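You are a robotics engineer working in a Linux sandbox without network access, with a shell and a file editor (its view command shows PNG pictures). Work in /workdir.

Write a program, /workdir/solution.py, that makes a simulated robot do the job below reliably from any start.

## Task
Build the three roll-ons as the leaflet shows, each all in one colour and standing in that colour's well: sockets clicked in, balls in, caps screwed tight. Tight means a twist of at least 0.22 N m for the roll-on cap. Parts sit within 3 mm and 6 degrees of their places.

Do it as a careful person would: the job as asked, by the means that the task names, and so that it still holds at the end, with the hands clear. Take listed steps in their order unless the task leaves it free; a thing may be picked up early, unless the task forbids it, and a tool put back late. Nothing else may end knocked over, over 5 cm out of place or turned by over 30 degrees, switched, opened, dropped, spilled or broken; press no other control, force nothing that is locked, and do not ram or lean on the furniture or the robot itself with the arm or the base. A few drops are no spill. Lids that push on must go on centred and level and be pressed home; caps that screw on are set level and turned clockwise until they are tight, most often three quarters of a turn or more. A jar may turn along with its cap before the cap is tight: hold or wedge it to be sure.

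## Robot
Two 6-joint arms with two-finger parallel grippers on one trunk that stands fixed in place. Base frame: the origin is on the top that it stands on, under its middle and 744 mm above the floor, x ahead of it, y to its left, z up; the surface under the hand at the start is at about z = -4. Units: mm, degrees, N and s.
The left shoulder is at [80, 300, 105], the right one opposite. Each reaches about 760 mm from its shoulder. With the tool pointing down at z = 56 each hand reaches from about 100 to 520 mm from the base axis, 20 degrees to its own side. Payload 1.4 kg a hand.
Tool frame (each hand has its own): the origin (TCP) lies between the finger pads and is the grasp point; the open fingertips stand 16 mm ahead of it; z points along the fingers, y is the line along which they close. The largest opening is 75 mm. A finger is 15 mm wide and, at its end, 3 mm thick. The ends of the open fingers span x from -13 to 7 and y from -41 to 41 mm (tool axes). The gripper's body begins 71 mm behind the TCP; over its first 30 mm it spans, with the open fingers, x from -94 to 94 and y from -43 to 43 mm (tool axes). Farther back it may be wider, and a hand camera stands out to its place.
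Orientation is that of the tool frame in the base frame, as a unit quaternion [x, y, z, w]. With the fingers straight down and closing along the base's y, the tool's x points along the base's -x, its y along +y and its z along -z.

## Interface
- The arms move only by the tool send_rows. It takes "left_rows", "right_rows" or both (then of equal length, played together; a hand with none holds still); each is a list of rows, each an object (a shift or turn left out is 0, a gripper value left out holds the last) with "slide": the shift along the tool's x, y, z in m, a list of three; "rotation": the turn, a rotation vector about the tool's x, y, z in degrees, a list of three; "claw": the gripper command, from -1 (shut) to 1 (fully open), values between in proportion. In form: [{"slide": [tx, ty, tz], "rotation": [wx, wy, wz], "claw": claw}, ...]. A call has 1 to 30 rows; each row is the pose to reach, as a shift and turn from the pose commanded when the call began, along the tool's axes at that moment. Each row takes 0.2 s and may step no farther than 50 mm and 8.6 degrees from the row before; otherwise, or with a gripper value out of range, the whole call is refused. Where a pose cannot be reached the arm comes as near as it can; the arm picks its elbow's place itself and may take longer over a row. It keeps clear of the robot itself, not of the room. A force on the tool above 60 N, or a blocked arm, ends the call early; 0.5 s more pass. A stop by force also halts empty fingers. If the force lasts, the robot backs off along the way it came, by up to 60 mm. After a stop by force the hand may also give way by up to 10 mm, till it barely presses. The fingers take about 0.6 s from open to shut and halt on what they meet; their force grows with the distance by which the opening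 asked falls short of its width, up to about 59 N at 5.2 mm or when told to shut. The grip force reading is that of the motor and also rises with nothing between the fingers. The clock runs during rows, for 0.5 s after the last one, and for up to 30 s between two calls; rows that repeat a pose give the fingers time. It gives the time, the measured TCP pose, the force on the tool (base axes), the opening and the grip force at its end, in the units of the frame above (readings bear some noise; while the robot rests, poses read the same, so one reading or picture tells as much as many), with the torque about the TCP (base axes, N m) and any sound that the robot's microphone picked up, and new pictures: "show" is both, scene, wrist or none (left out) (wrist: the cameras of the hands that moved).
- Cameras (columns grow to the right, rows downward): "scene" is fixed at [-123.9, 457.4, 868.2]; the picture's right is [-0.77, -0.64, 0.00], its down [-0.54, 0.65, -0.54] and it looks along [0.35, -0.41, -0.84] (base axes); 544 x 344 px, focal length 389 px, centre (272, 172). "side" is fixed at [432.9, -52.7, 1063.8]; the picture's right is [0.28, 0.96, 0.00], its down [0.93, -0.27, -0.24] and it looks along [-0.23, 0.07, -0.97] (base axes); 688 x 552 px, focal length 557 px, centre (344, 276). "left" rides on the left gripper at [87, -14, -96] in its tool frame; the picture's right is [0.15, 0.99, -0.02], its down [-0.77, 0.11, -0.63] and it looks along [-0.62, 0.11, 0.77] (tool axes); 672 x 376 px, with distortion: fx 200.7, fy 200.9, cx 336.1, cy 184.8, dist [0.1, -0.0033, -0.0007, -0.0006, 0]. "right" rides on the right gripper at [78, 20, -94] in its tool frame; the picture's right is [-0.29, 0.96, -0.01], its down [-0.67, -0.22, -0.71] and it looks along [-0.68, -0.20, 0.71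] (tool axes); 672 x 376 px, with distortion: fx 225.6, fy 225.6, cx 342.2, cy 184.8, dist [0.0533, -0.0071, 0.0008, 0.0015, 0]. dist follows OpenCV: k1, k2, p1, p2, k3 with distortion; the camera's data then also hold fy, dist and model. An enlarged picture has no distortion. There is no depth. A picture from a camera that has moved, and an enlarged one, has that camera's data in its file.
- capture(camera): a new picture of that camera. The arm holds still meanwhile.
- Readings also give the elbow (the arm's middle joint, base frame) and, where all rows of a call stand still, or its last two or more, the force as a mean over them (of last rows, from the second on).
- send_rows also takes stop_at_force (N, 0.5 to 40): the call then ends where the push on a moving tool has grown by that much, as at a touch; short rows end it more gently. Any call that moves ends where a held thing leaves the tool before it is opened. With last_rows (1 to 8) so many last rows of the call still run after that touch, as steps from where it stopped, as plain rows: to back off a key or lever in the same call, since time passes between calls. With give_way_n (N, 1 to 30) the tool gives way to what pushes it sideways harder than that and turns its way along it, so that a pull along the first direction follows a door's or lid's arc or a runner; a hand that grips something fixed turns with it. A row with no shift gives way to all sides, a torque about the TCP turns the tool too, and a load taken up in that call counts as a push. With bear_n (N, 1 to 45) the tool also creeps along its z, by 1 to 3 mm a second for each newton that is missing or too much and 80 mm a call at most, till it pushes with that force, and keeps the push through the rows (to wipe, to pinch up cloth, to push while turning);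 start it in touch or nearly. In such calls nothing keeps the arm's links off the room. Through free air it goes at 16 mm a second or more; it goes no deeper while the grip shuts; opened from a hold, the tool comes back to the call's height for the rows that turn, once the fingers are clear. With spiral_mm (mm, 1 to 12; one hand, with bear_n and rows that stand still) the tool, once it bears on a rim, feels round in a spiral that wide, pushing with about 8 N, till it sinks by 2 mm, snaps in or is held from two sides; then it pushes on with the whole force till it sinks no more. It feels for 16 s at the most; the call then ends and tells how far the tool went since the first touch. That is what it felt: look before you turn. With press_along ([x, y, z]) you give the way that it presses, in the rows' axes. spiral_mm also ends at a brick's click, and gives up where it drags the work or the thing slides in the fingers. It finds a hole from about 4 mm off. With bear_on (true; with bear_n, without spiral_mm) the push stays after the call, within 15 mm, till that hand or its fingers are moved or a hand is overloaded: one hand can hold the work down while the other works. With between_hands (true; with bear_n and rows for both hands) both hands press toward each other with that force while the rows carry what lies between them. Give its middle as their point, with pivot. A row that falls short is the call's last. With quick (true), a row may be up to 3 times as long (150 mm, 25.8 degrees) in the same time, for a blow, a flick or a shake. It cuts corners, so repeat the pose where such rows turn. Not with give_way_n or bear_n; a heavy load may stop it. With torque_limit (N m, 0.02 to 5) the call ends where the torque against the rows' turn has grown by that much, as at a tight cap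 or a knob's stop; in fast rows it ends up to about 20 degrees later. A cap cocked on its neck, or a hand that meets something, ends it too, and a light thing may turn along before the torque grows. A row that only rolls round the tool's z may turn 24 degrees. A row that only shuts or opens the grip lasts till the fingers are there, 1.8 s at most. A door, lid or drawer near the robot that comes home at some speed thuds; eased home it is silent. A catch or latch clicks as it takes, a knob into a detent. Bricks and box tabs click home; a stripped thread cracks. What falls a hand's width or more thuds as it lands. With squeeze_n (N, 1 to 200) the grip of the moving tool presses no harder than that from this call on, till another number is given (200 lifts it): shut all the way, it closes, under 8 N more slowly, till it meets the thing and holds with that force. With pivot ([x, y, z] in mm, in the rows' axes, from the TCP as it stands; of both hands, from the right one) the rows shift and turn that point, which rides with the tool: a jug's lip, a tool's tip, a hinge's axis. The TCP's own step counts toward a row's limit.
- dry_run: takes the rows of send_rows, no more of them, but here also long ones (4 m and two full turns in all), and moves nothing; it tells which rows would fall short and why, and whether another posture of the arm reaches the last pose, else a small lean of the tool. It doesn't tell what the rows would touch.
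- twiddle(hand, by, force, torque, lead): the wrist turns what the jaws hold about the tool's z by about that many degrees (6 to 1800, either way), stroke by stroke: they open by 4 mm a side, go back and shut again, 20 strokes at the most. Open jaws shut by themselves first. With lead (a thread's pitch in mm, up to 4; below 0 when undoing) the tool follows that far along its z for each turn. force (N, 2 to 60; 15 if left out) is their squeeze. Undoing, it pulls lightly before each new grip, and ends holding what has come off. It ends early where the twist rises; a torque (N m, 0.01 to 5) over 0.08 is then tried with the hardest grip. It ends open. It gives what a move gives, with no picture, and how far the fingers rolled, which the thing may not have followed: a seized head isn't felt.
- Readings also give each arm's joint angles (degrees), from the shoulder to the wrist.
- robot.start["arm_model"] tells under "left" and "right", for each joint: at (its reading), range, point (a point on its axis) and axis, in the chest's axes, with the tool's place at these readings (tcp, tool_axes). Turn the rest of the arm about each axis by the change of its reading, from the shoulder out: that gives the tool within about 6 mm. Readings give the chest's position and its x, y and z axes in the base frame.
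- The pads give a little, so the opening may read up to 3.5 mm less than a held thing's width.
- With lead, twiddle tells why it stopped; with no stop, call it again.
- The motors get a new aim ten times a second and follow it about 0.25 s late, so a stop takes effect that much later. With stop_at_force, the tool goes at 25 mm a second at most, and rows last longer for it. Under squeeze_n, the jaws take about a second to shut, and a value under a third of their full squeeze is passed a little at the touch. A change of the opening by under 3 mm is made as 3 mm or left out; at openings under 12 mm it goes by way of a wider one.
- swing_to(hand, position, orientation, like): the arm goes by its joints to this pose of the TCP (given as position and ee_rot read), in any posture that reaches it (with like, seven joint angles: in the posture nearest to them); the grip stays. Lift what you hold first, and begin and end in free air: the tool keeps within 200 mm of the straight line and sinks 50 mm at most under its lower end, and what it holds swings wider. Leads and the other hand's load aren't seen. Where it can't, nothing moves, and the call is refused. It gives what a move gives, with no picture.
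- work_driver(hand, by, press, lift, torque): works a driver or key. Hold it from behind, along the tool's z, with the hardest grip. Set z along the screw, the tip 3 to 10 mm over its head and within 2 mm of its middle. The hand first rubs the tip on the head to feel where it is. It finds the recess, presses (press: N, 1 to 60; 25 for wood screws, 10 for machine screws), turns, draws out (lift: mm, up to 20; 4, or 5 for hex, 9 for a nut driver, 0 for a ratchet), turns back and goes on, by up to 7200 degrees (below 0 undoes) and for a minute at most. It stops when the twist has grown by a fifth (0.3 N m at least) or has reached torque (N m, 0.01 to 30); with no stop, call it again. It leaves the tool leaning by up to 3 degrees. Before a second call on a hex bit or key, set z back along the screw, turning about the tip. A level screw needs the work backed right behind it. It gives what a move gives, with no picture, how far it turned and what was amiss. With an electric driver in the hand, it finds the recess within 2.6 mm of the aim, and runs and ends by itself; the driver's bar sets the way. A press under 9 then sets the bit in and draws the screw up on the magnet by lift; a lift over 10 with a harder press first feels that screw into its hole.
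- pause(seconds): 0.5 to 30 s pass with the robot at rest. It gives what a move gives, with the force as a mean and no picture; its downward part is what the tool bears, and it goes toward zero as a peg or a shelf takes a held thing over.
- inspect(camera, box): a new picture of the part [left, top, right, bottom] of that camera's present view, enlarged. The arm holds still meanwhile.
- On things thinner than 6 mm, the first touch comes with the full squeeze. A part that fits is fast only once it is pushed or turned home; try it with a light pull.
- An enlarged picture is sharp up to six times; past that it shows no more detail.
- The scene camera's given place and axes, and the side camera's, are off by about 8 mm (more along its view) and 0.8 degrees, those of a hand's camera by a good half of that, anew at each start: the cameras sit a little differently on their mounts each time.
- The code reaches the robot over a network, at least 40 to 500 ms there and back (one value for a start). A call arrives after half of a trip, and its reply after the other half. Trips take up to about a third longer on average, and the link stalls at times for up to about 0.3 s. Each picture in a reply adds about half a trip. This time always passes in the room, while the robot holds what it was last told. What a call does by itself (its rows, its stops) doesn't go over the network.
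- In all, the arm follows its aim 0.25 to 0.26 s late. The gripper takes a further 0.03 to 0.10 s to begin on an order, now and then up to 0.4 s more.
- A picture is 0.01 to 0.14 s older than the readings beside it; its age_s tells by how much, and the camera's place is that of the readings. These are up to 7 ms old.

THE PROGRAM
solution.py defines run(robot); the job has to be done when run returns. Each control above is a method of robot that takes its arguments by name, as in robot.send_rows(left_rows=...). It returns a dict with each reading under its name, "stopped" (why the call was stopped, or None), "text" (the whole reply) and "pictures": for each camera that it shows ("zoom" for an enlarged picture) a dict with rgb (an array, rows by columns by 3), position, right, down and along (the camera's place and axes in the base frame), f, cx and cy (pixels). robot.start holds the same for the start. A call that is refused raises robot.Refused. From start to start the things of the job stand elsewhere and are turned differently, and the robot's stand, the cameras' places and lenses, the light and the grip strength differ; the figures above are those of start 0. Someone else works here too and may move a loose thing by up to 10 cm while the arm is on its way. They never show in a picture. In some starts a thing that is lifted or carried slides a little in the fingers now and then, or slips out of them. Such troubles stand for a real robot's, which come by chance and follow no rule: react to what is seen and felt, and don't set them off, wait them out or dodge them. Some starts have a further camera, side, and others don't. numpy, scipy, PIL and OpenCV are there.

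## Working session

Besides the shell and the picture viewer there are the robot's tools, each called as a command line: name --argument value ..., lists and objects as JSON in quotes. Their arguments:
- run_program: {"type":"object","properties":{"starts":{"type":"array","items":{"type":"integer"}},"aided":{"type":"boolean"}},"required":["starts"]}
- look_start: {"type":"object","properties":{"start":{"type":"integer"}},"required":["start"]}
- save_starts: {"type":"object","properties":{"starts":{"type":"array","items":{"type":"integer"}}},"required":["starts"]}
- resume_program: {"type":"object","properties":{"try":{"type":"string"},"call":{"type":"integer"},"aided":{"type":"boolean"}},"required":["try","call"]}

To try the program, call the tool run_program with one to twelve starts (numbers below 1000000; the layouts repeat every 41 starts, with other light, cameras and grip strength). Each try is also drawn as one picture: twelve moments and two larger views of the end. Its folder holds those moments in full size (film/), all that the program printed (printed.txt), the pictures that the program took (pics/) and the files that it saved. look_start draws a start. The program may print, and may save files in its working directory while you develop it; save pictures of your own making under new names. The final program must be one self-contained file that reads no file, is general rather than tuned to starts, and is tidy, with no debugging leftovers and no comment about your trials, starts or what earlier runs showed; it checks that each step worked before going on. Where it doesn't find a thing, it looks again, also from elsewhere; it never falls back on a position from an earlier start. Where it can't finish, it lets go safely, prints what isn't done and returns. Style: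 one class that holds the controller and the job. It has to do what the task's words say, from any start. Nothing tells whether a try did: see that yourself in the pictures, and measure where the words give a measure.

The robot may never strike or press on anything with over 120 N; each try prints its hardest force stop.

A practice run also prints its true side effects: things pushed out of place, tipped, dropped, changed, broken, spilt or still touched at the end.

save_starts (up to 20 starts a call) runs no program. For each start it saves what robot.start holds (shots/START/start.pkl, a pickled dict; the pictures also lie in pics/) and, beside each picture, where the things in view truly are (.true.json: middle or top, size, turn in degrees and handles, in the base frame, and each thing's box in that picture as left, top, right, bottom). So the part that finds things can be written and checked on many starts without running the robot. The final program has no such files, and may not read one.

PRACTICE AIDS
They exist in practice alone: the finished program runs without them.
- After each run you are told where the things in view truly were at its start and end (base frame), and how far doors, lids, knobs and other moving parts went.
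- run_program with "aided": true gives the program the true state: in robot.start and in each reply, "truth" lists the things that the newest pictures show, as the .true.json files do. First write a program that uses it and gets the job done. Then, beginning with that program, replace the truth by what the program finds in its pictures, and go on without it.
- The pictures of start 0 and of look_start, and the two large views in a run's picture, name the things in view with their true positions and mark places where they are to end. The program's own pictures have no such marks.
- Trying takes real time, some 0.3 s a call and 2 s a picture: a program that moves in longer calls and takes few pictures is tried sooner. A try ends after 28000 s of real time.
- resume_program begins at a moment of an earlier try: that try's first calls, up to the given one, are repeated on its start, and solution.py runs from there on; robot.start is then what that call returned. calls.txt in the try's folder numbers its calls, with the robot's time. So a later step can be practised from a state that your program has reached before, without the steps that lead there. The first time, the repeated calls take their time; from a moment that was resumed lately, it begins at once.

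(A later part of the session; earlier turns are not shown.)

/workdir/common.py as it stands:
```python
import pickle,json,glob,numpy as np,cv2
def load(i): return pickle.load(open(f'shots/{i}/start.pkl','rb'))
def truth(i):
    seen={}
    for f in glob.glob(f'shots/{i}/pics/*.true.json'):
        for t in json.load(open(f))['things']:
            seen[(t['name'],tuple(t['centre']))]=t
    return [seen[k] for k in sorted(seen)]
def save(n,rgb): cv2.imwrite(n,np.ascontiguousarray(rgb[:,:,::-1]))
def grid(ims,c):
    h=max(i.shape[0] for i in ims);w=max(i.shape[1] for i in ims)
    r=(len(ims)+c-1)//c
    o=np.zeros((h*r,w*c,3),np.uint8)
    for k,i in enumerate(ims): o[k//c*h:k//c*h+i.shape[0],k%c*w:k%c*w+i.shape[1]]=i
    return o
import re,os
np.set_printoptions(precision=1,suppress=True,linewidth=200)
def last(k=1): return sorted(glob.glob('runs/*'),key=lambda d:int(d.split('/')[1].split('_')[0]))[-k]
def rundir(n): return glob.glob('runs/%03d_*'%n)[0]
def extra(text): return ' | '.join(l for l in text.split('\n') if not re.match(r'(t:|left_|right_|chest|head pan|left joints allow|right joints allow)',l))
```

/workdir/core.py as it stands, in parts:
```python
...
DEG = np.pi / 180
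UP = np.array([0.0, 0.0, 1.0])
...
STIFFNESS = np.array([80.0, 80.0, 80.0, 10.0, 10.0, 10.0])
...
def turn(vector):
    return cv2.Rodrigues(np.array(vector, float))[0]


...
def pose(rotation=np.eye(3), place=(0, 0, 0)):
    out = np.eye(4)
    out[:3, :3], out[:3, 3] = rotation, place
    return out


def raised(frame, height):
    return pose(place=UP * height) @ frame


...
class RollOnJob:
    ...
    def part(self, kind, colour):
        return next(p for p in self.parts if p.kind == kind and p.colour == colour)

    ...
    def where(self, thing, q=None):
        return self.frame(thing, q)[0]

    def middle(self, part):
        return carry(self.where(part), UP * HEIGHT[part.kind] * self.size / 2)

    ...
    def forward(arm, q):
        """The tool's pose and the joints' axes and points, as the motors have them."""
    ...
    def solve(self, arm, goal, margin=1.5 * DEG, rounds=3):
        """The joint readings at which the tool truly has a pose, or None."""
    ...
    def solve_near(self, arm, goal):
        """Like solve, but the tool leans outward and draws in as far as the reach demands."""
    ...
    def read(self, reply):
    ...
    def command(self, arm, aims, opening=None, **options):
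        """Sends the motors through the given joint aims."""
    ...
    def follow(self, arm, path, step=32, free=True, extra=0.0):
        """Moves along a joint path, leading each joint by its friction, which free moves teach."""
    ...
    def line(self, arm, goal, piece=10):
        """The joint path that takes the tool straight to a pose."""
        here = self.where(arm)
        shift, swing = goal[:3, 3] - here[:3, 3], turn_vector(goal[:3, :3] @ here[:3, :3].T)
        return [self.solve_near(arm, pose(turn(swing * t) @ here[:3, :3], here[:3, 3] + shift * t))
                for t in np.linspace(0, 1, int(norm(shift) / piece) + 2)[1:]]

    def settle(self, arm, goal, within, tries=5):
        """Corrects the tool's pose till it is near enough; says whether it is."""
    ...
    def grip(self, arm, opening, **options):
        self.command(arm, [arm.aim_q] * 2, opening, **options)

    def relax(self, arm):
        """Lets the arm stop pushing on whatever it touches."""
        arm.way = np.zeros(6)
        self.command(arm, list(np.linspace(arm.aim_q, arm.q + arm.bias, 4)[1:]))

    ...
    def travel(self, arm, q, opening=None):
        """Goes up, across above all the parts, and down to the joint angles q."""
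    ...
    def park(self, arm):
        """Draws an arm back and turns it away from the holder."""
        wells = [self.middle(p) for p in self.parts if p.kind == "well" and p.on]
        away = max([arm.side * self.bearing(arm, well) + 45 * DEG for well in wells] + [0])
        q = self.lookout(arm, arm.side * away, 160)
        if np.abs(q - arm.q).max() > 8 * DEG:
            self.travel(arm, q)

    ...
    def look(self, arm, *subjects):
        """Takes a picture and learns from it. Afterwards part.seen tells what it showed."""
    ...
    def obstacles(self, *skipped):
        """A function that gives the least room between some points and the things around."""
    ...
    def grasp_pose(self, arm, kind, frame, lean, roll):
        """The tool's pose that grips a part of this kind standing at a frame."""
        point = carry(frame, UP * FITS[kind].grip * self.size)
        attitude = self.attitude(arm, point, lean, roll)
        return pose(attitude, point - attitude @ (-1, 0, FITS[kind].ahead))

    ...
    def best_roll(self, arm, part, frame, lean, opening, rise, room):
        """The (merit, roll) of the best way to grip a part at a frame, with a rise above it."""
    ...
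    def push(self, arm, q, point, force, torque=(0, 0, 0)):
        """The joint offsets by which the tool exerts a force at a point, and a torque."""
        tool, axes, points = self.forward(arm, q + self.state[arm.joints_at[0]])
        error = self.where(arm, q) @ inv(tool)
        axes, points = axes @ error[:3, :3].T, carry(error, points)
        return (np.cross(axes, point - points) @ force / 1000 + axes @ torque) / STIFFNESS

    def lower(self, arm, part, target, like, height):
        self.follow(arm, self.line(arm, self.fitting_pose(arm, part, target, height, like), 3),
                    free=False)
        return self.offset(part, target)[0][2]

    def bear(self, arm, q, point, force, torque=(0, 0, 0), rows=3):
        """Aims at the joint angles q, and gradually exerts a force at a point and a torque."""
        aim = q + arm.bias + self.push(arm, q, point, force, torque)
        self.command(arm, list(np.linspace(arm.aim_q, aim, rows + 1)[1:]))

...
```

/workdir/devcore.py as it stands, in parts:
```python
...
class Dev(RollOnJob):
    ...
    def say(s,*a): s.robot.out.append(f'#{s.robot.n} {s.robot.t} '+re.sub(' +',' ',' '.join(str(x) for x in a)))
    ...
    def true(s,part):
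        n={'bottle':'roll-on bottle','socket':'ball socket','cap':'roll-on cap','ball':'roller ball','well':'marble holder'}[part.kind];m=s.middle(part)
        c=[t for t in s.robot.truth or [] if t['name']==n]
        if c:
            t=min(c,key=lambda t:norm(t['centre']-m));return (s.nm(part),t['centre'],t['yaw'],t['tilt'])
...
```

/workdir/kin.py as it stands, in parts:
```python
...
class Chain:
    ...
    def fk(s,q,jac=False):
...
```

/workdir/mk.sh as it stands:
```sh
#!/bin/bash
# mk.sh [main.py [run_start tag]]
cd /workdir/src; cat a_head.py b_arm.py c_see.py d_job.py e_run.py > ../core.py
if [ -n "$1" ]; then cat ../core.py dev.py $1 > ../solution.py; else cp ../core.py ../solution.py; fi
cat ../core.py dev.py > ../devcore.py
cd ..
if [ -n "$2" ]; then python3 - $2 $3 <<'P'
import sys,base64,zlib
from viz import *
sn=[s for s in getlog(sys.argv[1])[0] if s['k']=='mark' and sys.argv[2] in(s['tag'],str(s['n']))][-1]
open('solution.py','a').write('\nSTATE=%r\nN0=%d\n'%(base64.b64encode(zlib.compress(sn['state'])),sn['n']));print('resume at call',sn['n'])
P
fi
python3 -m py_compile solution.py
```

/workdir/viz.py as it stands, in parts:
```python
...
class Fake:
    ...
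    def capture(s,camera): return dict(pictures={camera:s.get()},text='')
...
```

View /workdir/start0/pics/000_side.png

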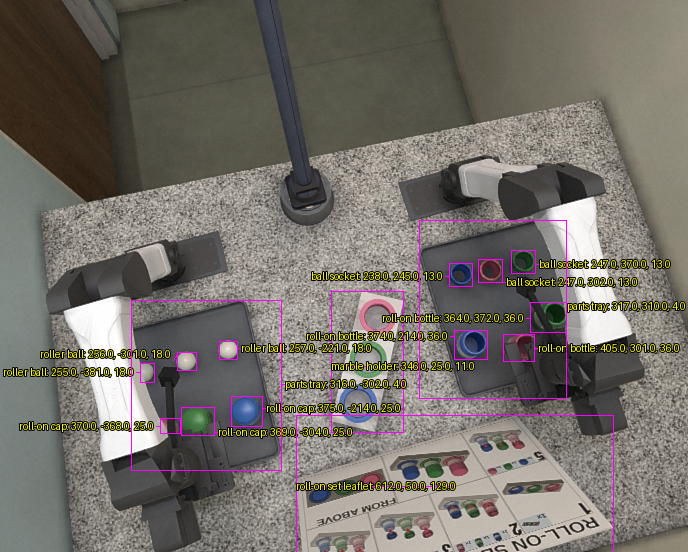

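```bash
cd /workdir && cat kin.py viz.py; ls runs; ls runs/017*; cat runs/017*/out.txt | cut -c1-220 | head -40
```

```text
import numpy as np, cv2
from scipy.spatial.transform import Rotation as Rot
def rotm(v):
    return cv2.Rodrigues(np.asarray(v,float))[0]
def rotv(R):
    return Rot.from_matrix(R).as_rotvec()
def pose(R,p):
    T=np.eye(4);T[:3,:3]=R;T[:3,3]=p;return T
DOWN=np.diag([-1.,1,-1])
def down(yaw=0,pitch=0):
    return rotm([0,0,np.radians(yaw)])@rotm([0,-np.radians(pitch),0])@DOWN
J=[0,1,3,4,5,6]
class Chain:
    def __init__(s,m,chest):
        s.at=np.radians(np.array(m['at'])[J]); s.lim=np.radians(np.array(m['range'])[J])
        s.pt=np.array(m['point'])[J]+chest; a=np.array(m['axis'])[J]; s.ax=a/np.linalg.norm(a,axis=1)[:,None]
        u,_,v=np.linalg.svd(np.array(m['tool_axes']).T)
        s.T0=pose(u@v,np.array(m['tcp'])+chest)
    def fk(s,q,jac=False):
        T=np.eye(4);A=[];P=[]
        for i in range(6):
            A.append(T[:3,:3]@s.ax[i]);P.append(T[:3,:3]@s.pt[i]+T[:3,3])
            R=rotm(s.ax[i]*(q[i]-s.at[i])); T=T@pose(R,s.pt[i]-R@s.pt[i])
        T=T@s.T0
        if not jac: return T
        A=np.array(A);P=np.array(P)
        return T,np.vstack([np.cross(A,T[:3,3]-P).T,A.T]),A,P
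    def ik(s,G,q):
        q=q.copy()
        for _ in range(60):
            T,Jm,_,_=s.fk(q,True)
            e=np.r_[G[:3,3]-T[:3,3],200*rotv(G[:3,:3]@T[:3,:3].T)]
            if np.linalg.norm(e)<.01: break
            Jm[3:]*=200
            d=np.linalg.solve(Jm.T@Jm+25*np.eye(6),Jm.T@e)
            q+=d*min(1,.4/abs(d).max())
        return q,np.linalg.norm(e)
    def margin(s,q): return np.degrees(np.minimum(q-s.lim[:,0],s.lim[:,1]-q))
from common import *
from devcore import *
def overlay(j,view,rgb,k=1.5):
    im=cv2.resize(rgb,None,fx=k,fy=k,interpolation=cv2.INTER_CUBIC)
    for part,frame in j.scene(view,j.placed()):
        if frame[2,3]<20: continue
        eye=inv(frame)[:3,3]
        own,_,_=outline(SHAPES[part.kind],eye/j.size,2)
        px=j.project(view,carry(frame,own*j.size))
        for p in px:
            if abs(p).max()<2000: cv2.circle(im,tuple(int(round(v)) for v in (p+0.5)*k-0.5),1 if k>1.6 else 0,(255,255,0) if part.seen else (255,0,0),-1)
        c=px.mean(0)
        if abs(c).max()<2000: cv2.putText(im,j.nm(part),tuple(int(v) for v in c*k),0,0.45,(255,255,255),1)
    return im
class Fake:
    Refused=KeyError
    def __init__(s,start): s.start=start;s.pic=None
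    def get(s):
        p=dict(s.pic);p['rgb']=cv2.imdecode(p['rgb'],1);return p
    def capture(s,camera): return dict(pictures={camera:s.get()},text='')
    def inspect(s,camera,box): return dict(pictures={'zoom':s.get()},text='')
def getlog(d):
    if not d.startswith('runs'): d=glob.glob('runs/'+d.replace('_','_start'))[0]
    return pickle.load(open(d+'/log.pkl','rb'))
def restore(snap):
    j=Dev.__new__(Dev);j.__dict__.update(pickle.loads(snap['state']));j.robot=Spy(Fake({}));j.snaps=[];j.moves=[];j.t0=0
    for a in j.arms: vars(a).setdefault("speckles",[])
    return j
def relook(j,sn,sync=True):
    if sync:
        for a,b in zip(j.arms,pickle.loads(sn['state'])['arms']): a.q,a.play,a.opening=b.q,b.play,b.opening
    j.robot.r.pic=sn['pic'];j.robot.n=sn['n']-1
    arm=[a for a in j.arms if a.name==sn['arm']][0]
    v=j.look(arm,*[p for p in j.parts if p.number in sn['sub']]);j.robot.truth=sn['truth'];v.rgb=j.robot.r.get()['rgb'];j.snaps=[]
    return v
def key(p): return (getattr(p.on,'name',None) or getattr(p.on,'number',p.on),p.lie.tobytes())
def replay(j,snaps,each=None):
    """replays looks in order, copying grasp/release events from the log"""
    prev=None
    for sn in snaps:
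        if sn['k']!='look': continue
        d=pickle.loads(sn['state']);now={p.number:key(p) for p in d['parts']}
        for a,b in zip(j.arms,d['arms']): a.q,a.play,a.opening=b.q,b.play,b.opening
        for p,o in zip(j.parts,d['parts']):
            on=now[p.number][0]
            if prev and prev[p.number]!=now[p.number] and on not in('table',None):
                p.on=[x for x in j.arms+j.parts if getattr(x,'name',None)==on or getattr(x,'number',None)==on][0];p.lie=o.lie;p.first_eye=None
                j.forget(p.at,np.sqrt(abs(d['cover'][p.at,p.at])),d['state'][p.at])
            elif p.on in j.arms: j.doubt(p.at,(1,0.1,1,0.5*DEG,2*DEG,0.5*DEG))
        prev=now;v=relook(j,sn,False)
        if each: each(j,v,sn)
003_start5
004_start5
005_start5
006_start5
007_start5
008_start46
008_start5
009_start5
009_start8
010_start5
010_start8
011_start5
012_start5
013_start5
014_start5
015_start5
016_start5
017_start5
calls.txt
film
film.png
log.pkl
out.txt
pics
printed.txt
solution.py
#519 0 [-2.2 0.2 0. ]
#519 0 == F,M 3 0
#522 890.2 20 lag 0.6 d6 0.80 tau6 -0.01 T*100 [-1. -3. 7.] F [-2.4 2.5 1.3] w 48.0 cap [334.0, 59.0, 88.0] 0 bot [334.0, 59.0, 42.0] -37.0 0 rel 170
#524 893.3 40 lag 0.6 d6 0.78 tau6 -0.01 T*100 [-1. 3. -1.] F [-1.6 1.3 0.7] w 48.0 cap [334.0, 59.0, 88.0] 0 bot [333.0, 59.0, 42.0] -57.0 0 rel 170
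#526 896.4 60 lag 0.6 d6 0.76 tau6 0.04 T*100 [-4. 4. 5.] F [0. 0.3 0.3] w 48.0 cap [333.0, 60.0, 89.0] 1 bot [333.0, 59.0, 42.0] -77.0 1 rel 170
#530 905.5 == F,M 8 0.6
#533 909.6 20 lag 1.1 d6 1.35 tau6 0.07 T*100 [-16. -4. 4.] F [-1.8 0.2 9.9] w 49.0 cap [334.0, 59.0, 88.0] 0 bot [334.0, 59.0, 42.0] -96.0 0 rel 171
#535 912.6 40 lag 1.1 d6 1.13 tau6 0.08 T*100 [-11. 1. 4.] F [-1.5 0. 6.4] w 48.7 cap [334.0, 60.0, 88.0] 0 bot [334.0, 59.0, 42.0] -116.0 0 rel 170
#537 915.7 60 lag 1.0 d6 1.12 tau6 0.07 T*100 [-3. 13. 10.] F [ 3.6 -3.9 7.4] w 48.7 cap [333.0, 60.0, 88.0] 0 bot [334.0, 60.0, 42.0] -136.0 0 rel 170
#541 924.8 == F,M 8 1.1
#544 928.8 20 lag 1.0 d6 0.89 tau6 -0.01 T*100 [-18. 3. 3.] F [-0.6 0.7 6.5] w 48.7 cap [335.0, 70.0, 89.0] 3 bot [335.0, 72.0, 43.0] -155.0 3 rel 170
#546 931.9 40 lag 0.7 d6 0.86 tau6 0.05 T*100 [-22. -0. 8.] F [-1.1 1.2 6.2] w 48.4 cap [334.0, 70.0, 89.0] 3 bot [335.0, 72.0, 43.0] -175.0 3 rel 170
#548 935.0 60 lag 1.0 d6 0.96 tau6 -0.01 T*100 [-17. 6. 1.] F [ 2.4 -2.3 7.4] w 48.4 cap [334.0, 70.0, 89.0] 3 bot [334.0, 73.0, 43.0] 165.0 3 rel 170
#554 946.5 == F,M 8 1.6
#557 950.6 20 lag 0.0 d6 0.38 tau6 0.02 T*100 [-5. -3. 14.] F [-2.3 2.3 -1.2] w 0.0 cap [304.0, 56.0, 88.0] 0 bot [304.0, 56.0, 42.0] -171.0 0 rel 170
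#559 953.7 40 lag 0.1 d6 0.36 tau6 0.06 T*100 [ 1. -0. 8.] F [-0.9 0.3 -0.2] w 0.0 cap [304.0, 56.0, 88.0] 0 bot [304.0, 56.0, 42.0] -171.0 0 rel 170
#561 956.8 60 lag 0.2 d6 0.47 tau6 -0.06 T*100 [-1. -2. -9.] F [ 3. -2.5 0.3] w 0.0 cap [304.0, 56.0, 88.0] 0 bot [304.0, 56.0, 42.0] -171.0 0 rel 170
#567 968.7 MARK end real 185 cpu 1
```

```bash
cd /workdir && export OMP_NUM_THREADS=1 && cat common.py && cat > t5.py <<'E'
from common import *
from kin import *
import matplotlib
st=load(5)
print([k for k in st.keys()])
for d in ['005_start5','006_start5','007_start5','008_start5','008_start46']:
    try: L=pickle.load(open(f'runs/{d}/log.pkl','rb'))
    except Exception as e: print(d,e);continue
    mv=[x for x in L if x.get('k')=='mv']
    print(d,len(L),len(mv),mv[0].keys() if mv else None)
E
python3 t5.py
```

```text
import pickle,json,glob,numpy as np,cv2
def load(i): return pickle.load(open(f'shots/{i}/start.pkl','rb'))
def truth(i):
    seen={}
    for f in glob.glob(f'shots/{i}/pics/*.true.json'):
        for t in json.load(open(f))['things']:
            seen[(t['name'],tuple(t['centre']))]=t
    return [seen[k] for k in sorted(seen)]
def save(n,rgb): cv2.imwrite(n,np.ascontiguousarray(rgb[:,:,::-1]))
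def grid(ims,c):
    h=max(i.shape[0] for i in ims);w=max(i.shape[1] for i in ims)
    r=(len(ims)+c-1)//c
    o=np.zeros((h*r,w*c,3),np.uint8)
    for k,i in enumerate(ims): o[k//c*h:k//c*h+i.shape[0],k%c*w:k%c*w+i.shape[1]]=i
    return o
import re,os
np.set_printoptions(precision=1,suppress=True,linewidth=200)
def last(k=1): return sorted(glob.glob('runs/*'),key=lambda d:int(d.split('/')[1].split('_')[0]))[-k]
def rundir(n): return glob.glob('runs/%03d_*'%n)[0]
def extra(text): return ' | '.join(l for l in text.split('\n') if not re.match(r'(t:|left_|right_|chest|head pan|left joints allow|right joints allow)',l))Traceback (most recent call last):
  File "/workdir/t5.py", line 3, in <module>
    import matplotlib
ModuleNotFoundError: No module named 'matplotlib'
```

```bash
cd /workdir && export OMP_NUM_THREADS=1 && sed -i '/matplotlib/d' t5.py && python3 t5.py; cat exp_base.py | head -70
```

```text
['stopped', 'text', 't', 'left_position', 'left_ee_rot', 'left_ft_force', 'left_torque', 'left_grip_width', 'left_finger_force', 'left_joint angles', 'left_elbow', 'right_position', 'right_ee_rot', 'right_ft_force', 'right_torque', 'right_grip_width', 'right_finger_force', 'right_joint angles', 'right_elbow', 'chest position', 'chest axes', 'head pan, tilt', 'pictures', 'arm_model']
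005_start5 52 18 dict_keys(['k', 'h', 'tag', 'cmd', 'T', 'q', 'qc', 'F', 'M', 'w', 't', 'text'])
006_start5 120 114 dict_keys(['k', 'h', 'tag', 'cmd', 'T', 'q', 'qc', 'F', 'M', 'w', 't', 'text'])
007_start5 126 120 dict_keys(['k', 'h', 'tag', 'cmd', 'T', 'q', 'qc', 'F', 'M', 'w', 't', 'text'])
008_start5 46 46 dict_keys(['k', 'h', 'tag', 'cmd', 'T', 'q', 'qc', 'F', 'M', 'w', 't', 'text'])
008_start46 46 46 dict_keys(['k', 'h', 'tag', 'cmd', 'T', 'q', 'qc', 'F', 'M', 'w', 't', 'text'])
import pickle
VERB=False
np.set_printoptions(precision=1,suppress=True,linewidth=200)
class Arm:
    def __init__(s,robot,h,log):
        s.robot=robot;s.h=h;s.log=log
        s.ch=Chain(robot.start['arm_model'][h],np.array([0,0,105.]))
        s.take(robot.start); s.cmd=s.T.copy(); s.base=s.ch.pt[0][:2]
    def take(s,r):
        h=s.h;s.r=r
        s.T=pose(Rot.from_quat(r[h+'_ee_rot']).as_matrix(),r[h+'_position']); s.q=np.radians(np.array(r[h+'_joint angles'])[J])
        s.F=np.array(r[h+'_ft_force']);s.M=np.array(r[h+'_torque']);s.w=r[h+'_grip_width']
    def rows(s,Ts,claw=None):
        o=[]
        for T in Ts:
            D=np.linalg.inv(s.cmd)@T
            d={'slide':(D[:3,3]/1000).tolist(),'rotation':np.degrees(rotv(D[:3,:3])).tolist()}
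            if claw is not None:d['claw']=claw
            o.append(d)
        return o
    def send(s,Ts,claw=None,tag='',**k):
        for i in range(0,len(Ts),30):
            r=s.robot.send_rows(**{s.h+'_rows':s.rows(Ts[i:i+30],claw)},**k)
            s.cmd=Ts[i:i+30][-1].copy(); s.take(r)
            if r['stopped']: break
        s.rep(tag); return r
    def rep(s,tag):
        qc,e=s.ch.ik(s.cmd,s.q)
        s.log.append(dict(k='mv',h=s.h,tag=tag,cmd=s.cmd.copy(),T=s.T,q=s.q,qc=qc,F=s.F,M=s.M,w=s.w,t=s.r['t'],text=s.r['text']))
        if VERB: print(s.h[0],tag,s.r['t'],s.T[:3,3],'err',s.T[:3,3]-s.cmd[:3,3],np.degrees(rotv(s.T[:3,:3]@s.cmd[:3,:3].T)),'dq',np.degrees(s.q-qc),'F',s.F,'M',s.M*100,'w',s.w,s.r['stopped'] or '')
    def line(s,G,step=30,ang=6,A=None):
        A=s.cmd if A is None else A
        v=rotv(G[:3,:3]@A[:3,:3].T); d=G[:3,3]-A[:3,3]
        n=int(max(1,np.ceil(np.linalg.norm(d)/step),np.ceil(np.degrees(np.linalg.norm(v))/ang)))
        return [pose(rotm(v*t)@A[:3,:3],A[:3,3]+d*t) for t in np.arange(1,n+1)/n]
    def go(s,G,claw=None,step=30,ang=6,hold=1,**k):
        return s.send(s.line(G,step,ang)+[G]*hold,claw,**k)
    def swing(s,G):
        r=s.robot.swing_to(hand=s.h,position=G[:3,3].tolist(),orientation=Rot.from_matrix(G[:3,:3]).as_quat().tolist(),like=s.r[s.h+'_joint angles'])
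        s.cmd=G.copy();s.take(r);s.rep('swing');return r
    def at(s,p,pitch,dyaw=0):
        d=np.array(p[:2])-s.base
        return pose(down(np.degrees(np.arctan2(d[1],d[0]))+dyaw,pitch),p)
    def snap(s,tag='',box=None,cam=None):
        cam=cam or s.h
        r=s.robot.inspect(camera=cam,box=box) if box else s.robot.capture(camera=cam)
        p=r['pictures']['zoom' if box else cam]
        s.log.append(dict(k='pic',h=s.h,cam=cam,tag=tag,T=s.T,q=s.q,w=s.w,pic=p,truth=r.get('truth')))
        return r
def proj(p,X):
    R=np.array([p['right'],p['down'],p['along']]);c=(np.atleast_2d(X)-p['position'])@R.T
    x=c[:,:2]/c[:,2:]
    if 'dist' in p:
        k1,k2,p1,p2,k3=p['dist'];r2=(x**2).sum(1,keepdims=True);a,b=x[:,:1],x[:,1:]
        x=x*(1+k1*r2+k2*r2**2)+np.c_[2*p1*a*b+p2*(r2+2*a*a),p1*(r2+2*b*b)+2*p2*a*b]
    return x*[p['f'],p.get('fy',p['f'])]+[p['cx'],p['cy']]
def boxof(p,c,r):
    u=proj(p,np.array(c)+r*np.vstack([np.eye(3),-np.eye(3)]));H,W=p['rgb'].shape[:2]
    return [int(max(0,u[:,0].min())),int(max(0,u[:,1].min())),int(min(W,u[:,0].max())),int(min(H,u[:,1].max()))]
```

```bash
cd /workdir && export OMP_NUM_THREADS=1 && cat > t5.py <<'E'
from common import *
from kin import *
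np.set_printoptions(precision=2)
st=load(5)
for d in ['006_start5','007_start5','008_start5','008_start46']:
    L=pickle.load(open(f'runs/{d}/log.pkl','rb'))
    for h in ('left','right'):
        ch=Chain(st['arm_model'][h],np.array([0,0,105.]))
        mv=[x for x in L if x.get('k')=='mv' and x['h']==h and 'stop' not in x['text'].lower() and 'reach' not in x['text']]
        if not mv: continue
        tau=[];dq=[]
        for m in mv:
            T,Jm,A,P=ch.fk(m['q'],True)
            tau.append(-(Jm[:3].T@m['F']/1000+Jm[3:].T@m['M']));dq.append(m['qc']-m['q'])
        tau=np.array(tau);dq=np.array(dq)
        ok=abs(dq).max(1)<0.15
        out=[]
        for j in range(6):
            k,b=np.polyfit(dq[ok,j],tau[ok,j],1);out.append('K%.1f b%.2f r%.2f sd%.2f'%(k,b,np.std(tau[ok,j]-k*dq[ok,j]-b),np.degrees(dq[ok,j].std())))
        print(d,h,ok.sum(),' | '.join(out))
E
python3 t5.py
```

```text
006_start5 left 1 K12.0 b-0.06 r0.00 sd0.00 | K-13.3 b0.11 r0.00 sd0.00 | K80.4 b0.55 r0.00 sd0.00 | K-89.7 b0.35 r0.00 sd0.00 | K11.7 b0.06 r0.00 sd0.00 | K0.1 b-0.00 r0.00 sd0.00
006_start5 right 3 K2.2 b0.13 r0.34 sd0.21 | K-14.5 b0.01 r0.10 sd0.50 | K72.0 b0.34 r0.07 sd0.55 | K-8.9 b0.33 r0.40 sd0.57 | K21.0 b-0.08 r0.04 sd0.43 | K-3.9 b0.01 r0.01 sd0.61
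007_start5 left 116 K42.6 b-0.05 r0.29 sd0.21 | K76.0 b0.31 r1.23 sd1.56 | K79.1 b0.12 r0.67 sd1.11 | K1.1 b0.01 r0.63 sd1.91 | K5.9 b-0.01 r0.09 sd0.35 | K3.7 b0.00 r0.05 sd0.32
007_start5 right 3 K108.9 b-0.17 r0.10 sd0.17 | K-44.5 b0.01 r0.10 sd0.25 | K123.3 b0.12 r0.19 sd0.36 | K-12.8 b0.25 r0.42 sd0.45 | K21.5 b-0.03 r0.08 sd0.36 | K-2.5 b0.02 r0.08 sd0.43
008_start5 left 40 K48.7 b-0.10 r0.33 sd0.30 | K61.0 b1.44 r1.72 sd2.24 | K46.3 b1.52 r1.22 sd2.07 | K5.6 b0.01 r0.40 sd2.69 | K8.5 b-0.01 r0.14 sd1.54 | K5.4 b-0.01 r0.05 sd0.39
008_start46 left 40 K63.8 b-0.06 r0.27 sd0.31 | K64.3 b1.37 r1.67 sd2.26 | K46.2 b1.78 r1.29 sd2.14 | K5.2 b0.09 r0.37 sd2.70 | K8.2 b0.02 r0.13 sd1.52 | K7.2 b-0.02 r0.05 sd0.46/workdir/t5.py:19: RankWarning: Polyfit may be poorly conditioned
  k,b=np.polyfit(dq[ok,j],tau[ok,j],1);out.append('K%.1f b%.2f r%.2f sd%.2f'%(k,b,np.std(tau[ok,j]-k*dq[ok,j]-b),np.degrees(dq[ok,j].std())))
/workdir/t5.py:19: RankWarning: Polyfit may be poorly conditioned
  k,b=np.polyfit(dq[ok,j],tau[ok,j],1);out.append('K%.1f b%.2f r%.2f sd%.2f'%(k,b,np.std(tau[ok,j]-k*dq[ok,j]-b),np.degrees(dq[ok,j].std())))
/workdir/t5.py:19: RankWarning: Polyfit may be poorly conditioned
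  k,b=np.polyfit(dq[ok,j],tau[ok,j],1);out.append('K%.1f b%.2f r%.2f sd%.2f'%(k,b,np.std(tau[ok,j]-k*dq[ok,j]-b),np.degrees(dq[ok,j].std())))
/workdir/t5.py:19: RankWarning: Polyfit may be poorly conditioned
  k,b=np.polyfit(dq[ok,j],tau[ok,j],1);out.append('K%.1f b%.2f r%.2f sd%.2f'%(k,b,np.std(tau[ok,j]-k*dq[ok,j]-b),np.degrees(dq[ok,j].std())))
/workdir/t5.py:19: RankWarning: Polyfit may be poorly conditioned
  k,b=np.polyfit(dq[ok,j],tau[ok,j],1);out.append('K%.1f b%.2f r%.2f sd%.2f'%(k,b,np.std(tau[ok,j]-k*dq[ok,j]-b),np.degrees(dq[ok,j].std())))
/workdir/t5.py:19: RankWarning: Polyfit may be poorly conditioned
  k,b=np.polyfit(dq[ok,j],tau[ok,j],1);out.append('K%.1f b%.2f r%.2f sd%.2f'%(k,b,np.std(tau[ok,j]-k*dq[ok,j]-b),np.degrees(dq[ok,j].std())))
```

```bash
cd /workdir && cat runs/016*/out.txt | cut -c1-200 | head -40; cat runs/016*/printed.txt | head -30
```

```text
#487 835.7 24 lag 1.1 j6 0.90 Tz 0.07 F [-1.9 1.8 13.7] cap [334.0, 58.0, 89.0] -43.0 1 bot 90.0 1 rel 227
#489 838.3 48 lag 0.8 j6 0.74 Tz -0.00 F [-1.5 0.8 10.3] cap [334.0, 59.0, 89.0] -67.0 1 bot 90.0 0 rel 203
#491 841.0 72 lag 1.2 j6 1.18 Tz 0.08 F [-0.3 0. 9.8] cap [333.0, 59.0, 88.0] -91.0 1 bot 83.0 1 rel 186
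#493 843.6 96 lag 1.3 j6 1.09 Tz 0.10 F [ 0.6 -1.3 12.8] cap [334.0, 60.0, 89.0] -115.0 1 bot 61.0 1 rel 184
#495 846.3 120 lag 0.8 j6 0.82 Tz 0.06 F [ 0.7 -0.7 12.4] cap [334.0, 61.0, 89.0] -140.0 2 bot 37.0 2 rel 183
#497 849.0 144 lag 0.6 j6 0.75 Tz 0.08 F [ 0.2 -2. 12.5] cap [334.0, 60.0, 89.0] -164.0 1 bot 13.0 1 rel 183
#500 852.5 open 69.8 cap [334.0, 58.0, 88.0] -164.0 0 bot 13.0 0 rel 183
#503 862.5 back [-0. -0. 0.4] cap [334.0, 58.0, 88.0] -164.0 0 bot 13.0 0 rel 183
#504 865.0 regrip 48.0 dz -1.1
#504 865.0 MARK st real 92 cpu 0
#507 868.6 12 lag 1.5 j6 1.41 Tz 0.05 F [-2.4 0.7 26.4] cap [334.0, 59.0, 88.0] -174.0 0 bot 9.0 0 rel 177
#509 871.3 24 lag 1.8 j6 1.69 Tz 0.08 F [-0.1 -0.6 28.6] cap [334.0, 59.0, 88.0] 174.0 0 bot 1.0 0 rel 173
#511 874.0 36 lag 2.2 j6 1.89 Tz 0.10 F [-1.7 0.4 27.1] cap [334.0, 60.0, 88.0] 163.0 1 bot -10.0 1 rel 173
#513 876.6 48 lag 1.8 j6 1.75 Tz 0.07 F [-1.3 1. 27.6] cap [334.0, 59.0, 88.0] 150.0 1 bot -20.0 1 rel 170
#516 880.1 open 70.1 cap [333.0, 58.0, 88.0] 152.0 0 bot -18.0 0 rel 170
#518 883.9 back [-0.2 0.1 -0.2] cap [333.0, 58.0, 88.0] 152.0 0 bot -18.0 0 rel 170
#519 886.3 regrip 48.0 dz -1.2
#519 886.3 MARK st real 159 cpu 1
#522 889.9 12 lag 1.4 j6 0.73 Tz 0.08 F [-2.1 -2.4 22.5] cap [334.0, 61.0, 88.0] 142.0 0 bot -28.0 0 rel 170
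#524 892.5 24 lag 1.3 j6 0.72 Tz 0.09 F [-1. -2.8 20.9] cap [334.0, 62.0, 88.0] 130.0 0 bot -41.0 0 rel 171
#526 895.2 36 lag 1.4 j6 0.73 Tz 0.15 F [-1.3 -2. 21. ] cap [334.0, 63.0, 88.0] 118.0 0 bot -52.0 0 rel 170
#528 897.8 48 lag 1.3 j6 0.69 Tz 0.11 F [-0.2 -3.9 23.4] cap [334.0, 64.0, 88.0] 106.0 0 bot -65.0 0 rel 171
#531 901.3 open 69.1 cap [334.0, 63.0, 88.0] 106.0 0 bot -65.0 0 rel 171
#533 905.0 back [-0.1 -0.1 0.4] cap [334.0, 63.0, 88.0] 106.0 0 bot -65.0 0 rel 171
#534 907.5 regrip 48.0 dz -0.4
#534 907.5 MARK st real 221 cpu 1
#537 911.8 12 lag 0.4 j6 -0.77 Tz 0.16 F [-2.2 -2.1 27.4] cap [335.0, 75.0, 89.0] 94.0 2 bot -74.0 2 rel 168
#539 914.4 24 lag 1.0 j6 -0.29 Tz 0.22 F [-1.8 -3.7 28.2] cap [335.0, 75.0, 88.0] 83.0 2 bot -82.0 2 rel 165
#541 917.1 36 lag 0.8 j6 -0.60 Tz 0.10 F [-0.7 -3.1 28.6] cap [335.0, 76.0, 88.0] 71.0 2 bot -94.0 2 rel 165
#543 919.8 48 lag 1.2 j6 -0.15 Tz 0.14 F [-0.5 -2.9 26.8] cap [335.0, 76.0, 88.0] 59.0 1 bot -105.0 1 rel 164
#546 923.4 open 70.1 cap [333.0, 77.0, 88.0] 60.0 0 bot -105.0 0 rel 165
#548 927.1 back [3.2 1.1 1.1] cap [318.0, 74.0, 89.0] 75.0 3 bot -90.0 3 rel 165
#551 933.1 regrip 0.0 dz -3.1
#551 933.1 MARK st real 302 cpu 1
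#551 933.1 MARK end real 302 cpu 1
```

```bash
cd /workdir && export OMP_NUM_THREADS=1 && cat > t5.py <<'E'
from common import *
from kin import *
from scipy.optimize import least_squares
np.set_printoptions(precision=3)
st=load(5)
ch=Chain(st['arm_model']['left'],np.array([0,0,105.]))
for ds in (['007_start5'],['008_start5'],):
  mv=[]
  for d in ds:
    L=pickle.load(open(f'runs/{d}/log.pkl','rb'))
    mv+=[x for x in L if x.get('k')=='mv' and x['h']=='left' and 'stop' not in x['text'].lower() and 'reach' not in x['text']]
  Js=[];dq=[];W=[]
  for m in mv:
    T,Jm,A,P=ch.fk(m['q'],True);Jm[:3]/=1000
    Js.append(Jm);dq.append(m['qc']-m['q']);W.append(np.r_[m['F'],m['M']])
  Js=np.array(Js);dq=np.array(dq);W=np.array(W)
  print(len(W),np.linalg.svd(Js[0])[1])
  def model(p):
    K=p[:6];lam=np.diag([p[6]]*3+[p[7]]*3)**2
    return -np.linalg.solve(Js@Js.transpose(0,2,1)+lam,Js@((dq*K+p[8:14])[:,:,None]))[:,:,0]
  sc=np.array([.5]*3+[.03]*3)
  r=least_squares(lambda p:((model(p)-W)/sc).ravel(),[80,80,80,10,10,10,.03,.03]+[0]*6,loss='soft_l1')
  print(r.x,(model(r.x)-W).std(0),W.std(0))
  for i in range(0,len(W),4): print(np.degrees(dq[i]).round(1),W[i],model(r.x)[i].round(2))
E
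python3 t5.py
```

```text
117 [1.76  1.42  1.014 0.272 0.184 0.138]
[ 42.493  71.163 132.428  48.74  -12.126  34.17   -0.114  -4.093  -0.071   0.14    0.218   0.062  -0.001  -0.069] [1.357 1.593 2.008 0.053 0.042 0.027] [2.965 2.478 7.868 0.057 0.053 0.029]
[-0.2 -0.4  0.4 -0.   0.3 -0.5] [ 2.5  -0.7   2.   -0.04  0.05  0.  ] [ 2.07 -0.63  1.31  0.01  0.02  0.01]
[-0.2 -0.9  0.2 -0.3  0.1  0.4] [ 1.4  -1.5   0.8   0.01  0.06 -0.01] [ 0.45 -1.55 -1.31  0.03  0.02 -0.02]
[-0.4  0.9 -1.1  0.5 -0.2  0.5] [-2.1   3.   -1.6  -0.04 -0.01 -0.03] [-2.81  1.94  0.46 -0.03 -0.03 -0.02]
[ 0.  -0.6 -0.7  0.1 -0.3 -0.3] [ 0.    0.5  -2.2  -0.03  0.    0.03] [-1.36  0.97 -2.54 -0.01 -0.    0.02]
[-0.3  0.6 -0.1 -0.1 -0.   0.2] [-2.7   3.5  -1.7   0.   -0.02  0.01] [-0.72 -0.03  1.72 -0.   -0.01 -0.01]
[ 0.3  0.9 -0.3  0.5 -0.1  0.3] [-2.9   3.7  -2.3  -0.05 -0.01 -0.04] [-0.07  0.42  1.85 -0.02 -0.01 -0.  ]
[ 0.1 -0.7 -0.2 -0.3 -0.   0.5] [-0.6   0.5  -1.   -0.01 -0.01 -0.02] [-0.09  0.24 -1.53  0.01  0.01 -0.01]
[ 0.1 -0.1 -0.3 -0.3 -0.1  0. ] [-2.8   4.6  -3.1  -0.02 -0.02  0.02] [-0.88  0.84 -0.36 -0.   -0.    0.  ]
[-0.  -1.3  0.6  0.3  0.1 -0. ] [ 3.3  -2.3   0.7   0.    0.    0.03] [ 2.93 -3.2  -1.8   0.02  0.01  0.  ]
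[ 0.2 -1.1  0.8 -0.6  0.1  0.4] [ 2.9  -2.8   2.1   0.01  0.04 -0.04] [ 2.22 -1.96 -0.49  0.03  0.03 -0.01]
[ 0.1 -0.  -0.2  0.   0.1  0.4] [-1.9   1.8  -1.2  -0.02 -0.01 -0.01] [-0.24  0.27 -0.05 -0.   -0.   -0.01]
[-0.  -0.2 -0.1 -0.3 -0.  -0.2] [ 0.5   0.5  -0.5  -0.07  0.02  0.05] [-0.31  0.04 -0.21 -0.    0.01  0.01]
[-0.2  0.9  0.5 -0.5 -0.4 -0.6] [ 0.3  -0.5   1.    0.05  0.05  0.05] [-0.74  0.05  2.96 -0.    0.02  0.02]
[ 0.3  0.9 -0.7  0.5 -0.2 -0.3] [-2.8   3.2  -1.1   0.03 -0.03  0.02] [-2.14  2.36  1.16 -0.03 -0.02  0.01]
[-0.2 -0.1 -0.9 -0.4  0.2  0. ] [ 0.5  -1.8  -0.2   0.05  0.04  0.01] [-2.63  2.19 -0.64 -0.01 -0.01  0.  ]
[-0.1  0.  -0.2 -0.2 -0.1 -0.1] [-1.8   2.2  -1.5   0.01 -0.03 -0.04] [-0.96  0.58  0.25 -0.    0.    0.01]
[-0.  -0.1 -0.2 -0.1  0.1  0.1] [ 0.8   0.1   0.3  -0.01  0.02 -0.01] [-0.43  0.18 -0.01  0.   -0.    0.  ]
[-0.  -0.6  0.5 -0.5  0.2  0.3] [ 2.4  -1.6   0.4   0.01  0.03 -0.01] [ 1.48 -1.63 -0.21  0.02  0.01 -0.  ]
[ 0.1  0.7 -0.5  0.1  0.2  0.3] [-2.3   2.4  -0.9  -0.03  0.03 -0.02] [-1.97  1.96  1.23 -0.01 -0.02 -0.  ]
[ 0.   0.5  0.9 -0.8  0.1  0.2] [ 0.6  -0.6   0.8   0.03  0.02 -0.02] [ 0.98 -1.61  4.27  0.03  0.02 -0.  ]
[ 0.   1.5  2.  -2.9  0.1  0.1] [ 1.9  -1.4  10.7  -0.09 -0.05  0.  ] [ 1.03 -1.73 10.74  0.08  0.05 -0.  ]
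[ 0.   4.4  4.  -8.   0.1  0. ] [ 1.   -2.1  25.3   0.   -0.04 -0.02] [-0.32  0.29 28.33  0.16  0.1   0.  ]
[ 0.3 -0.8 -0.8  0.5  0.1  0.4] [ 0.5   0.3  -1.7  -0.02 -0.01  0.01] [-0.14  1.08 -4.05 -0.02 -0.01 -0.01]
[-0.2  1.   0.9 -1.2 -0.4  0.4] [-2.1   1.3   7.    0.01  0.    0.  ] [-0.25 -0.26  3.75  0.02  0.03 -0.01]
[-0.2  3.5  2.4 -4.6 -0.4  0.3] [-5.7   3.5  16.4   0.1   0.11 -0.02] [-3.64  2.   12.43  0.07  0.1  -0.01]
[-0.2  2.8  0.3 -1.3 -0.3  0.4] [-5.2   3.4   8.8   0.09  0.1   0.  ] [-5.24  3.12  8.25  0.01  0.01 -0.01]
[ 0.3  1.1 -0.  -0.1  0.6  0.5] [ 0.2  -0.4   1.3   0.06  0.04 -0.04] [-0.61  1.88  3.97 -0.01 -0.01 -0.01]
[-0.1  2.9  2.1 -4.  -0.4  0.4] [-3.4   1.6  17.    0.07  0.12  0.02] [-2.88  2.97 15.78  0.08  0.07  0.  ]
[-0.8  6.6  3.6 -9.1 -1.5  0.6] [-11.1    6.7   35.7    0.3    0.2    0.09] [-9.7  10.07 34.53  0.14  0.13  0.01]
[ 0.1 -0.4 -0.7  0.6 -0.4  0.7] [ 0.2   0.5  -1.5  -0.04 -0.03  0.  ] [ 0.13  0.1  -2.47 -0.02 -0.01 -0.02]
46 [1.76  1.42  1.014 0.272 0.184 0.138]
[51.932 62.586 55.554 16.818  8.317  1.455  0.002 55.248  0.142  2.645 -0.982  2.41   0.923  1.849] [1.328 2.28  5.04  0.111 0.206 0.046] [2.401 4.36  9.057 0.111 0.206 0.046]
[-0.2 -0.4  0.4 -0.   0.3 -0.5] [ 2.5  -0.7   2.   -0.04  0.05  0.  ] [ 2.74 -1.12  1.91 -0.   -0.   -0.  ]
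[-0.1  4.4  2.8 -1.2  0.1 -0. ] [ 0.3  -2.2  17.4   0.11 -0.25 -0.06] [ 0.46 -1.47 18.71 -0.   -0.   -0.  ]
[-0.1  4.2  3.  -5.3 -0.  -0. ] [ 0.9  -2.1  21.1   0.01 -0.21 -0.01] [-0.62  0.24 20.22 -0.   -0.   -0.  ]
[-0.4  4.3  3.  -1.5  6.8 -0.3] [-1.6  -4.3  18.9  -0.28  0.39 -0.03] [-1.1  -2.8  18.61 -0.    0.   -0.  ]
[-0.   4.1  3.1 -1.5  0.2  1.2] [-0.4  -0.3  17.9   0.13 -0.23 -0.13] [ 1.   -1.88 18.04 -0.   -0.   -0.  ]
[ 0.8  4.1  3.2 -1.6 -0.   0.4] [ 3.4  -1.4  17.7  -0.08  0.09  0.04] [ 2.55 -1.03 18.11 -0.    0.   -0.  ]
[ 0.  -0.9 -0.6  0.4  0.3  0. ] [ 0.8   0.5   0.1   0.01 -0.03  0.02] [ 0.62 -1.36 -0.28 -0.   -0.   -0.  ]
[ 0.2  2.5  1.9 -3.7  0.  -0.3] [-3.    6.8  15.6   0.01  0.28 -0.03] [-4.14  7.52 15.37 -0.   -0.   -0.  ]
[-0.2  5.3  4.6 14.4  0.7 -0.3] [ 1.3  -3.1  18.4  -0.02  0.01 -0.01] [ 0.54 -2.09 18.84 -0.   -0.   -0.  ]
[-0.2  5.3  4.1  4.1  0.3 -0.2] [-1.8   6.6  25.2  -0.03  0.19 -0.02] [-3.78  5.35 22.72 -0.   -0.   -0.  ]
[ 0.1  0.5  1.  -1.   0.1 -0.2] [-0.4   0.    1.5   0.05  0.01  0.01] [-1.36  2.46  7.21 -0.   -0.   -0.  ]
[ 0.   1.1 -0.7  1.   0.  -0.3] [-8.8  14.2  30.3   0.18  0.31  0.03] [-3.58  5.84  9.34 -0.   -0.   -0.  ]
```

```bash
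cd /workdir && cat > src/m6.py <<'E'
def about(frame,centre,ang):
    return pose(turn(UP*ang),centre)@pose(place=-centre)@frame
def main(s):
    a=s.arms[0];bot=s.part('bottle','blue');s.park(s.arms[1])
    r=s.best_roll(a,bot,s.where(bot),0,65,30,s.obstacles(bot));s.say(r)
    g=lambda:raised(s.grasp_pose(a,'bottle',s.where(bot),0,r[1]),4)
    s.travel(a,s.solve_near(a,raised(g(),45)),66);s.look(a);s.follow(a,s.line(a,g()));s.look(a,bot);s.settle(a,g(),0.7)
    s.grip(a,0,squeeze_n=200);T=s.where(a);c=s.middle(bot);q=a.q;th=0
    for F in (0,15,30,45):
        force=-UP*F
        s.bear(a,q,c,force)
        for to in (25,0,25,0):
            aims=[]
            for t in np.linspace(th,to,7)[1:]:
                qn=s.solve(a,about(T,c,-t*DEG));a.way=np.clip(a.way+(qn-q)/(0.05*DEG),-1,1);q=qn
                aims.append(q+a.bias+a.way*a.drag+s.push(a,q,c,force))
            s.command(a,aims+aims[-1:]*4);th=to
            W=[]
            for k in range(6):
                s.read(s.robot.pause(seconds=0.5));W.append(np.r_[a.force,a.torque*100])
            tool,ax,pt=s.forward(a,a.q+s.state[a.joints_at[0]]);Jt=np.c_[np.cross(ax,tool[:3,3]-pt)/1000,ax]
            w=np.linalg.solve(Jt,STIFFNESS*(a.q-a.aim_q+a.bias+a.way*a.drag))*[1,1,1,100,100,100]
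            s.robot.capture(camera='left')
            s.say(F,to,'d',(a.q-a.aim_q)/DEG,'W',np.mean(W,0),'sd',np.std(W,0)[[0,5]],'w',w,s.true(bot)[1:])
    s.relax(a);s.grip(a,66)
E
./mk.sh m6.py 012_5 blue
```

```text
resume at call 134
```

resume_program --try "012_start5" --call 134 --aided true

```text
start 5: the program ran to its end; ended at 458 s after 144 calls; force stops 0; side effects: the hand isn't clear of rollons bottle blue; picture: runs/018_start5/film.png
truly, at the start (base frame, mm): marble holder middle [341.0, -21.0, 13.0], turned 95.0 degrees; roll-on bottle middle [363.0, 214.0, 38.0], turned -3.0 degrees; roller ball middle [312.0, -259.0, 20.0], turned 29.0 degrees; roll-on bottle middle [449.0, -322.0, 38.0], turned -147.0 degrees; roller ball middle [327.0, -335.0, 20.0], turned -22.0 degrees; roll-on bottle middle [449.0, -381.0, 38.0], turned -178.0 degrees; roller ball middle [342.0, -411.0, 20.0], turned -71.0 degrees; ball socket middle [276.0, 207.0, 15.0], turned -83.0 degrees; roll-on cap middle [353.0, 364.0, 27.0], turned 103.0 degrees; ball socket middle [227.0, 366.0, 15.0], turned 126.0 degrees; roll-on cap middle [416.0, -220.0, 27.0], turned 14.0 degrees; ball socket middle [230.0, 300.0, 15.0], turned -88.0 degrees; roll-on cap middle [360.0, 291.0, 27.0], turned -96.0 degrees; parts tray middle [384.0, -324.0, 6.0], turned -79.0 degrees; parts tray middle [307.0, 293.0, 6.0], turned -83.0 degrees; roll-on set leaflet middle [641.0, -36.0, 131.0], turned -85.0 degrees
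truly, at the end (base frame, mm): marble holder middle [339.0, -23.0, 13.0], turned 96.0 degrees; roll-on bottle middle [348.0, -104.0, 42.0], turned -12.0 degrees; roller ball middle [312.0, -259.0, 20.0], turned 29.0 degrees; roll-on bottle middle [339.0, -23.0, 42.0], turned -179.0 degrees; roller ball middle [327.0, -335.0, 20.0], turned -22.0 degrees; roll-on bottle middle [330.0, 56.0, 42.0], turned -107.0 degrees; roller ball middle [342.0, -411.0, 20.0], turned -71.0 degrees; ball socket middle [276.0, 207.0, 15.0], turned -83.0 degrees; roll-on cap middle [353.0, 364.0, 27.0], turned 103.0 degrees; roll-on cap middle [416.0, -220.0, 27.0], turned 14.0 degrees; ball socket middle [230.0, 300.0, 15.0], turned -88.0 degrees; roll-on cap middle [360.0, 291.0, 27.0], turned -96.0 degrees; parts tray middle [384.0, -324.0, 6.0], turned -79.0 degrees; parts tray middle [307.0, 293.0, 6.0], turned -83.0 degrees; roll-on set leaflet middle [641.0, -36.0, 131.0], turned -85.0 degrees
```

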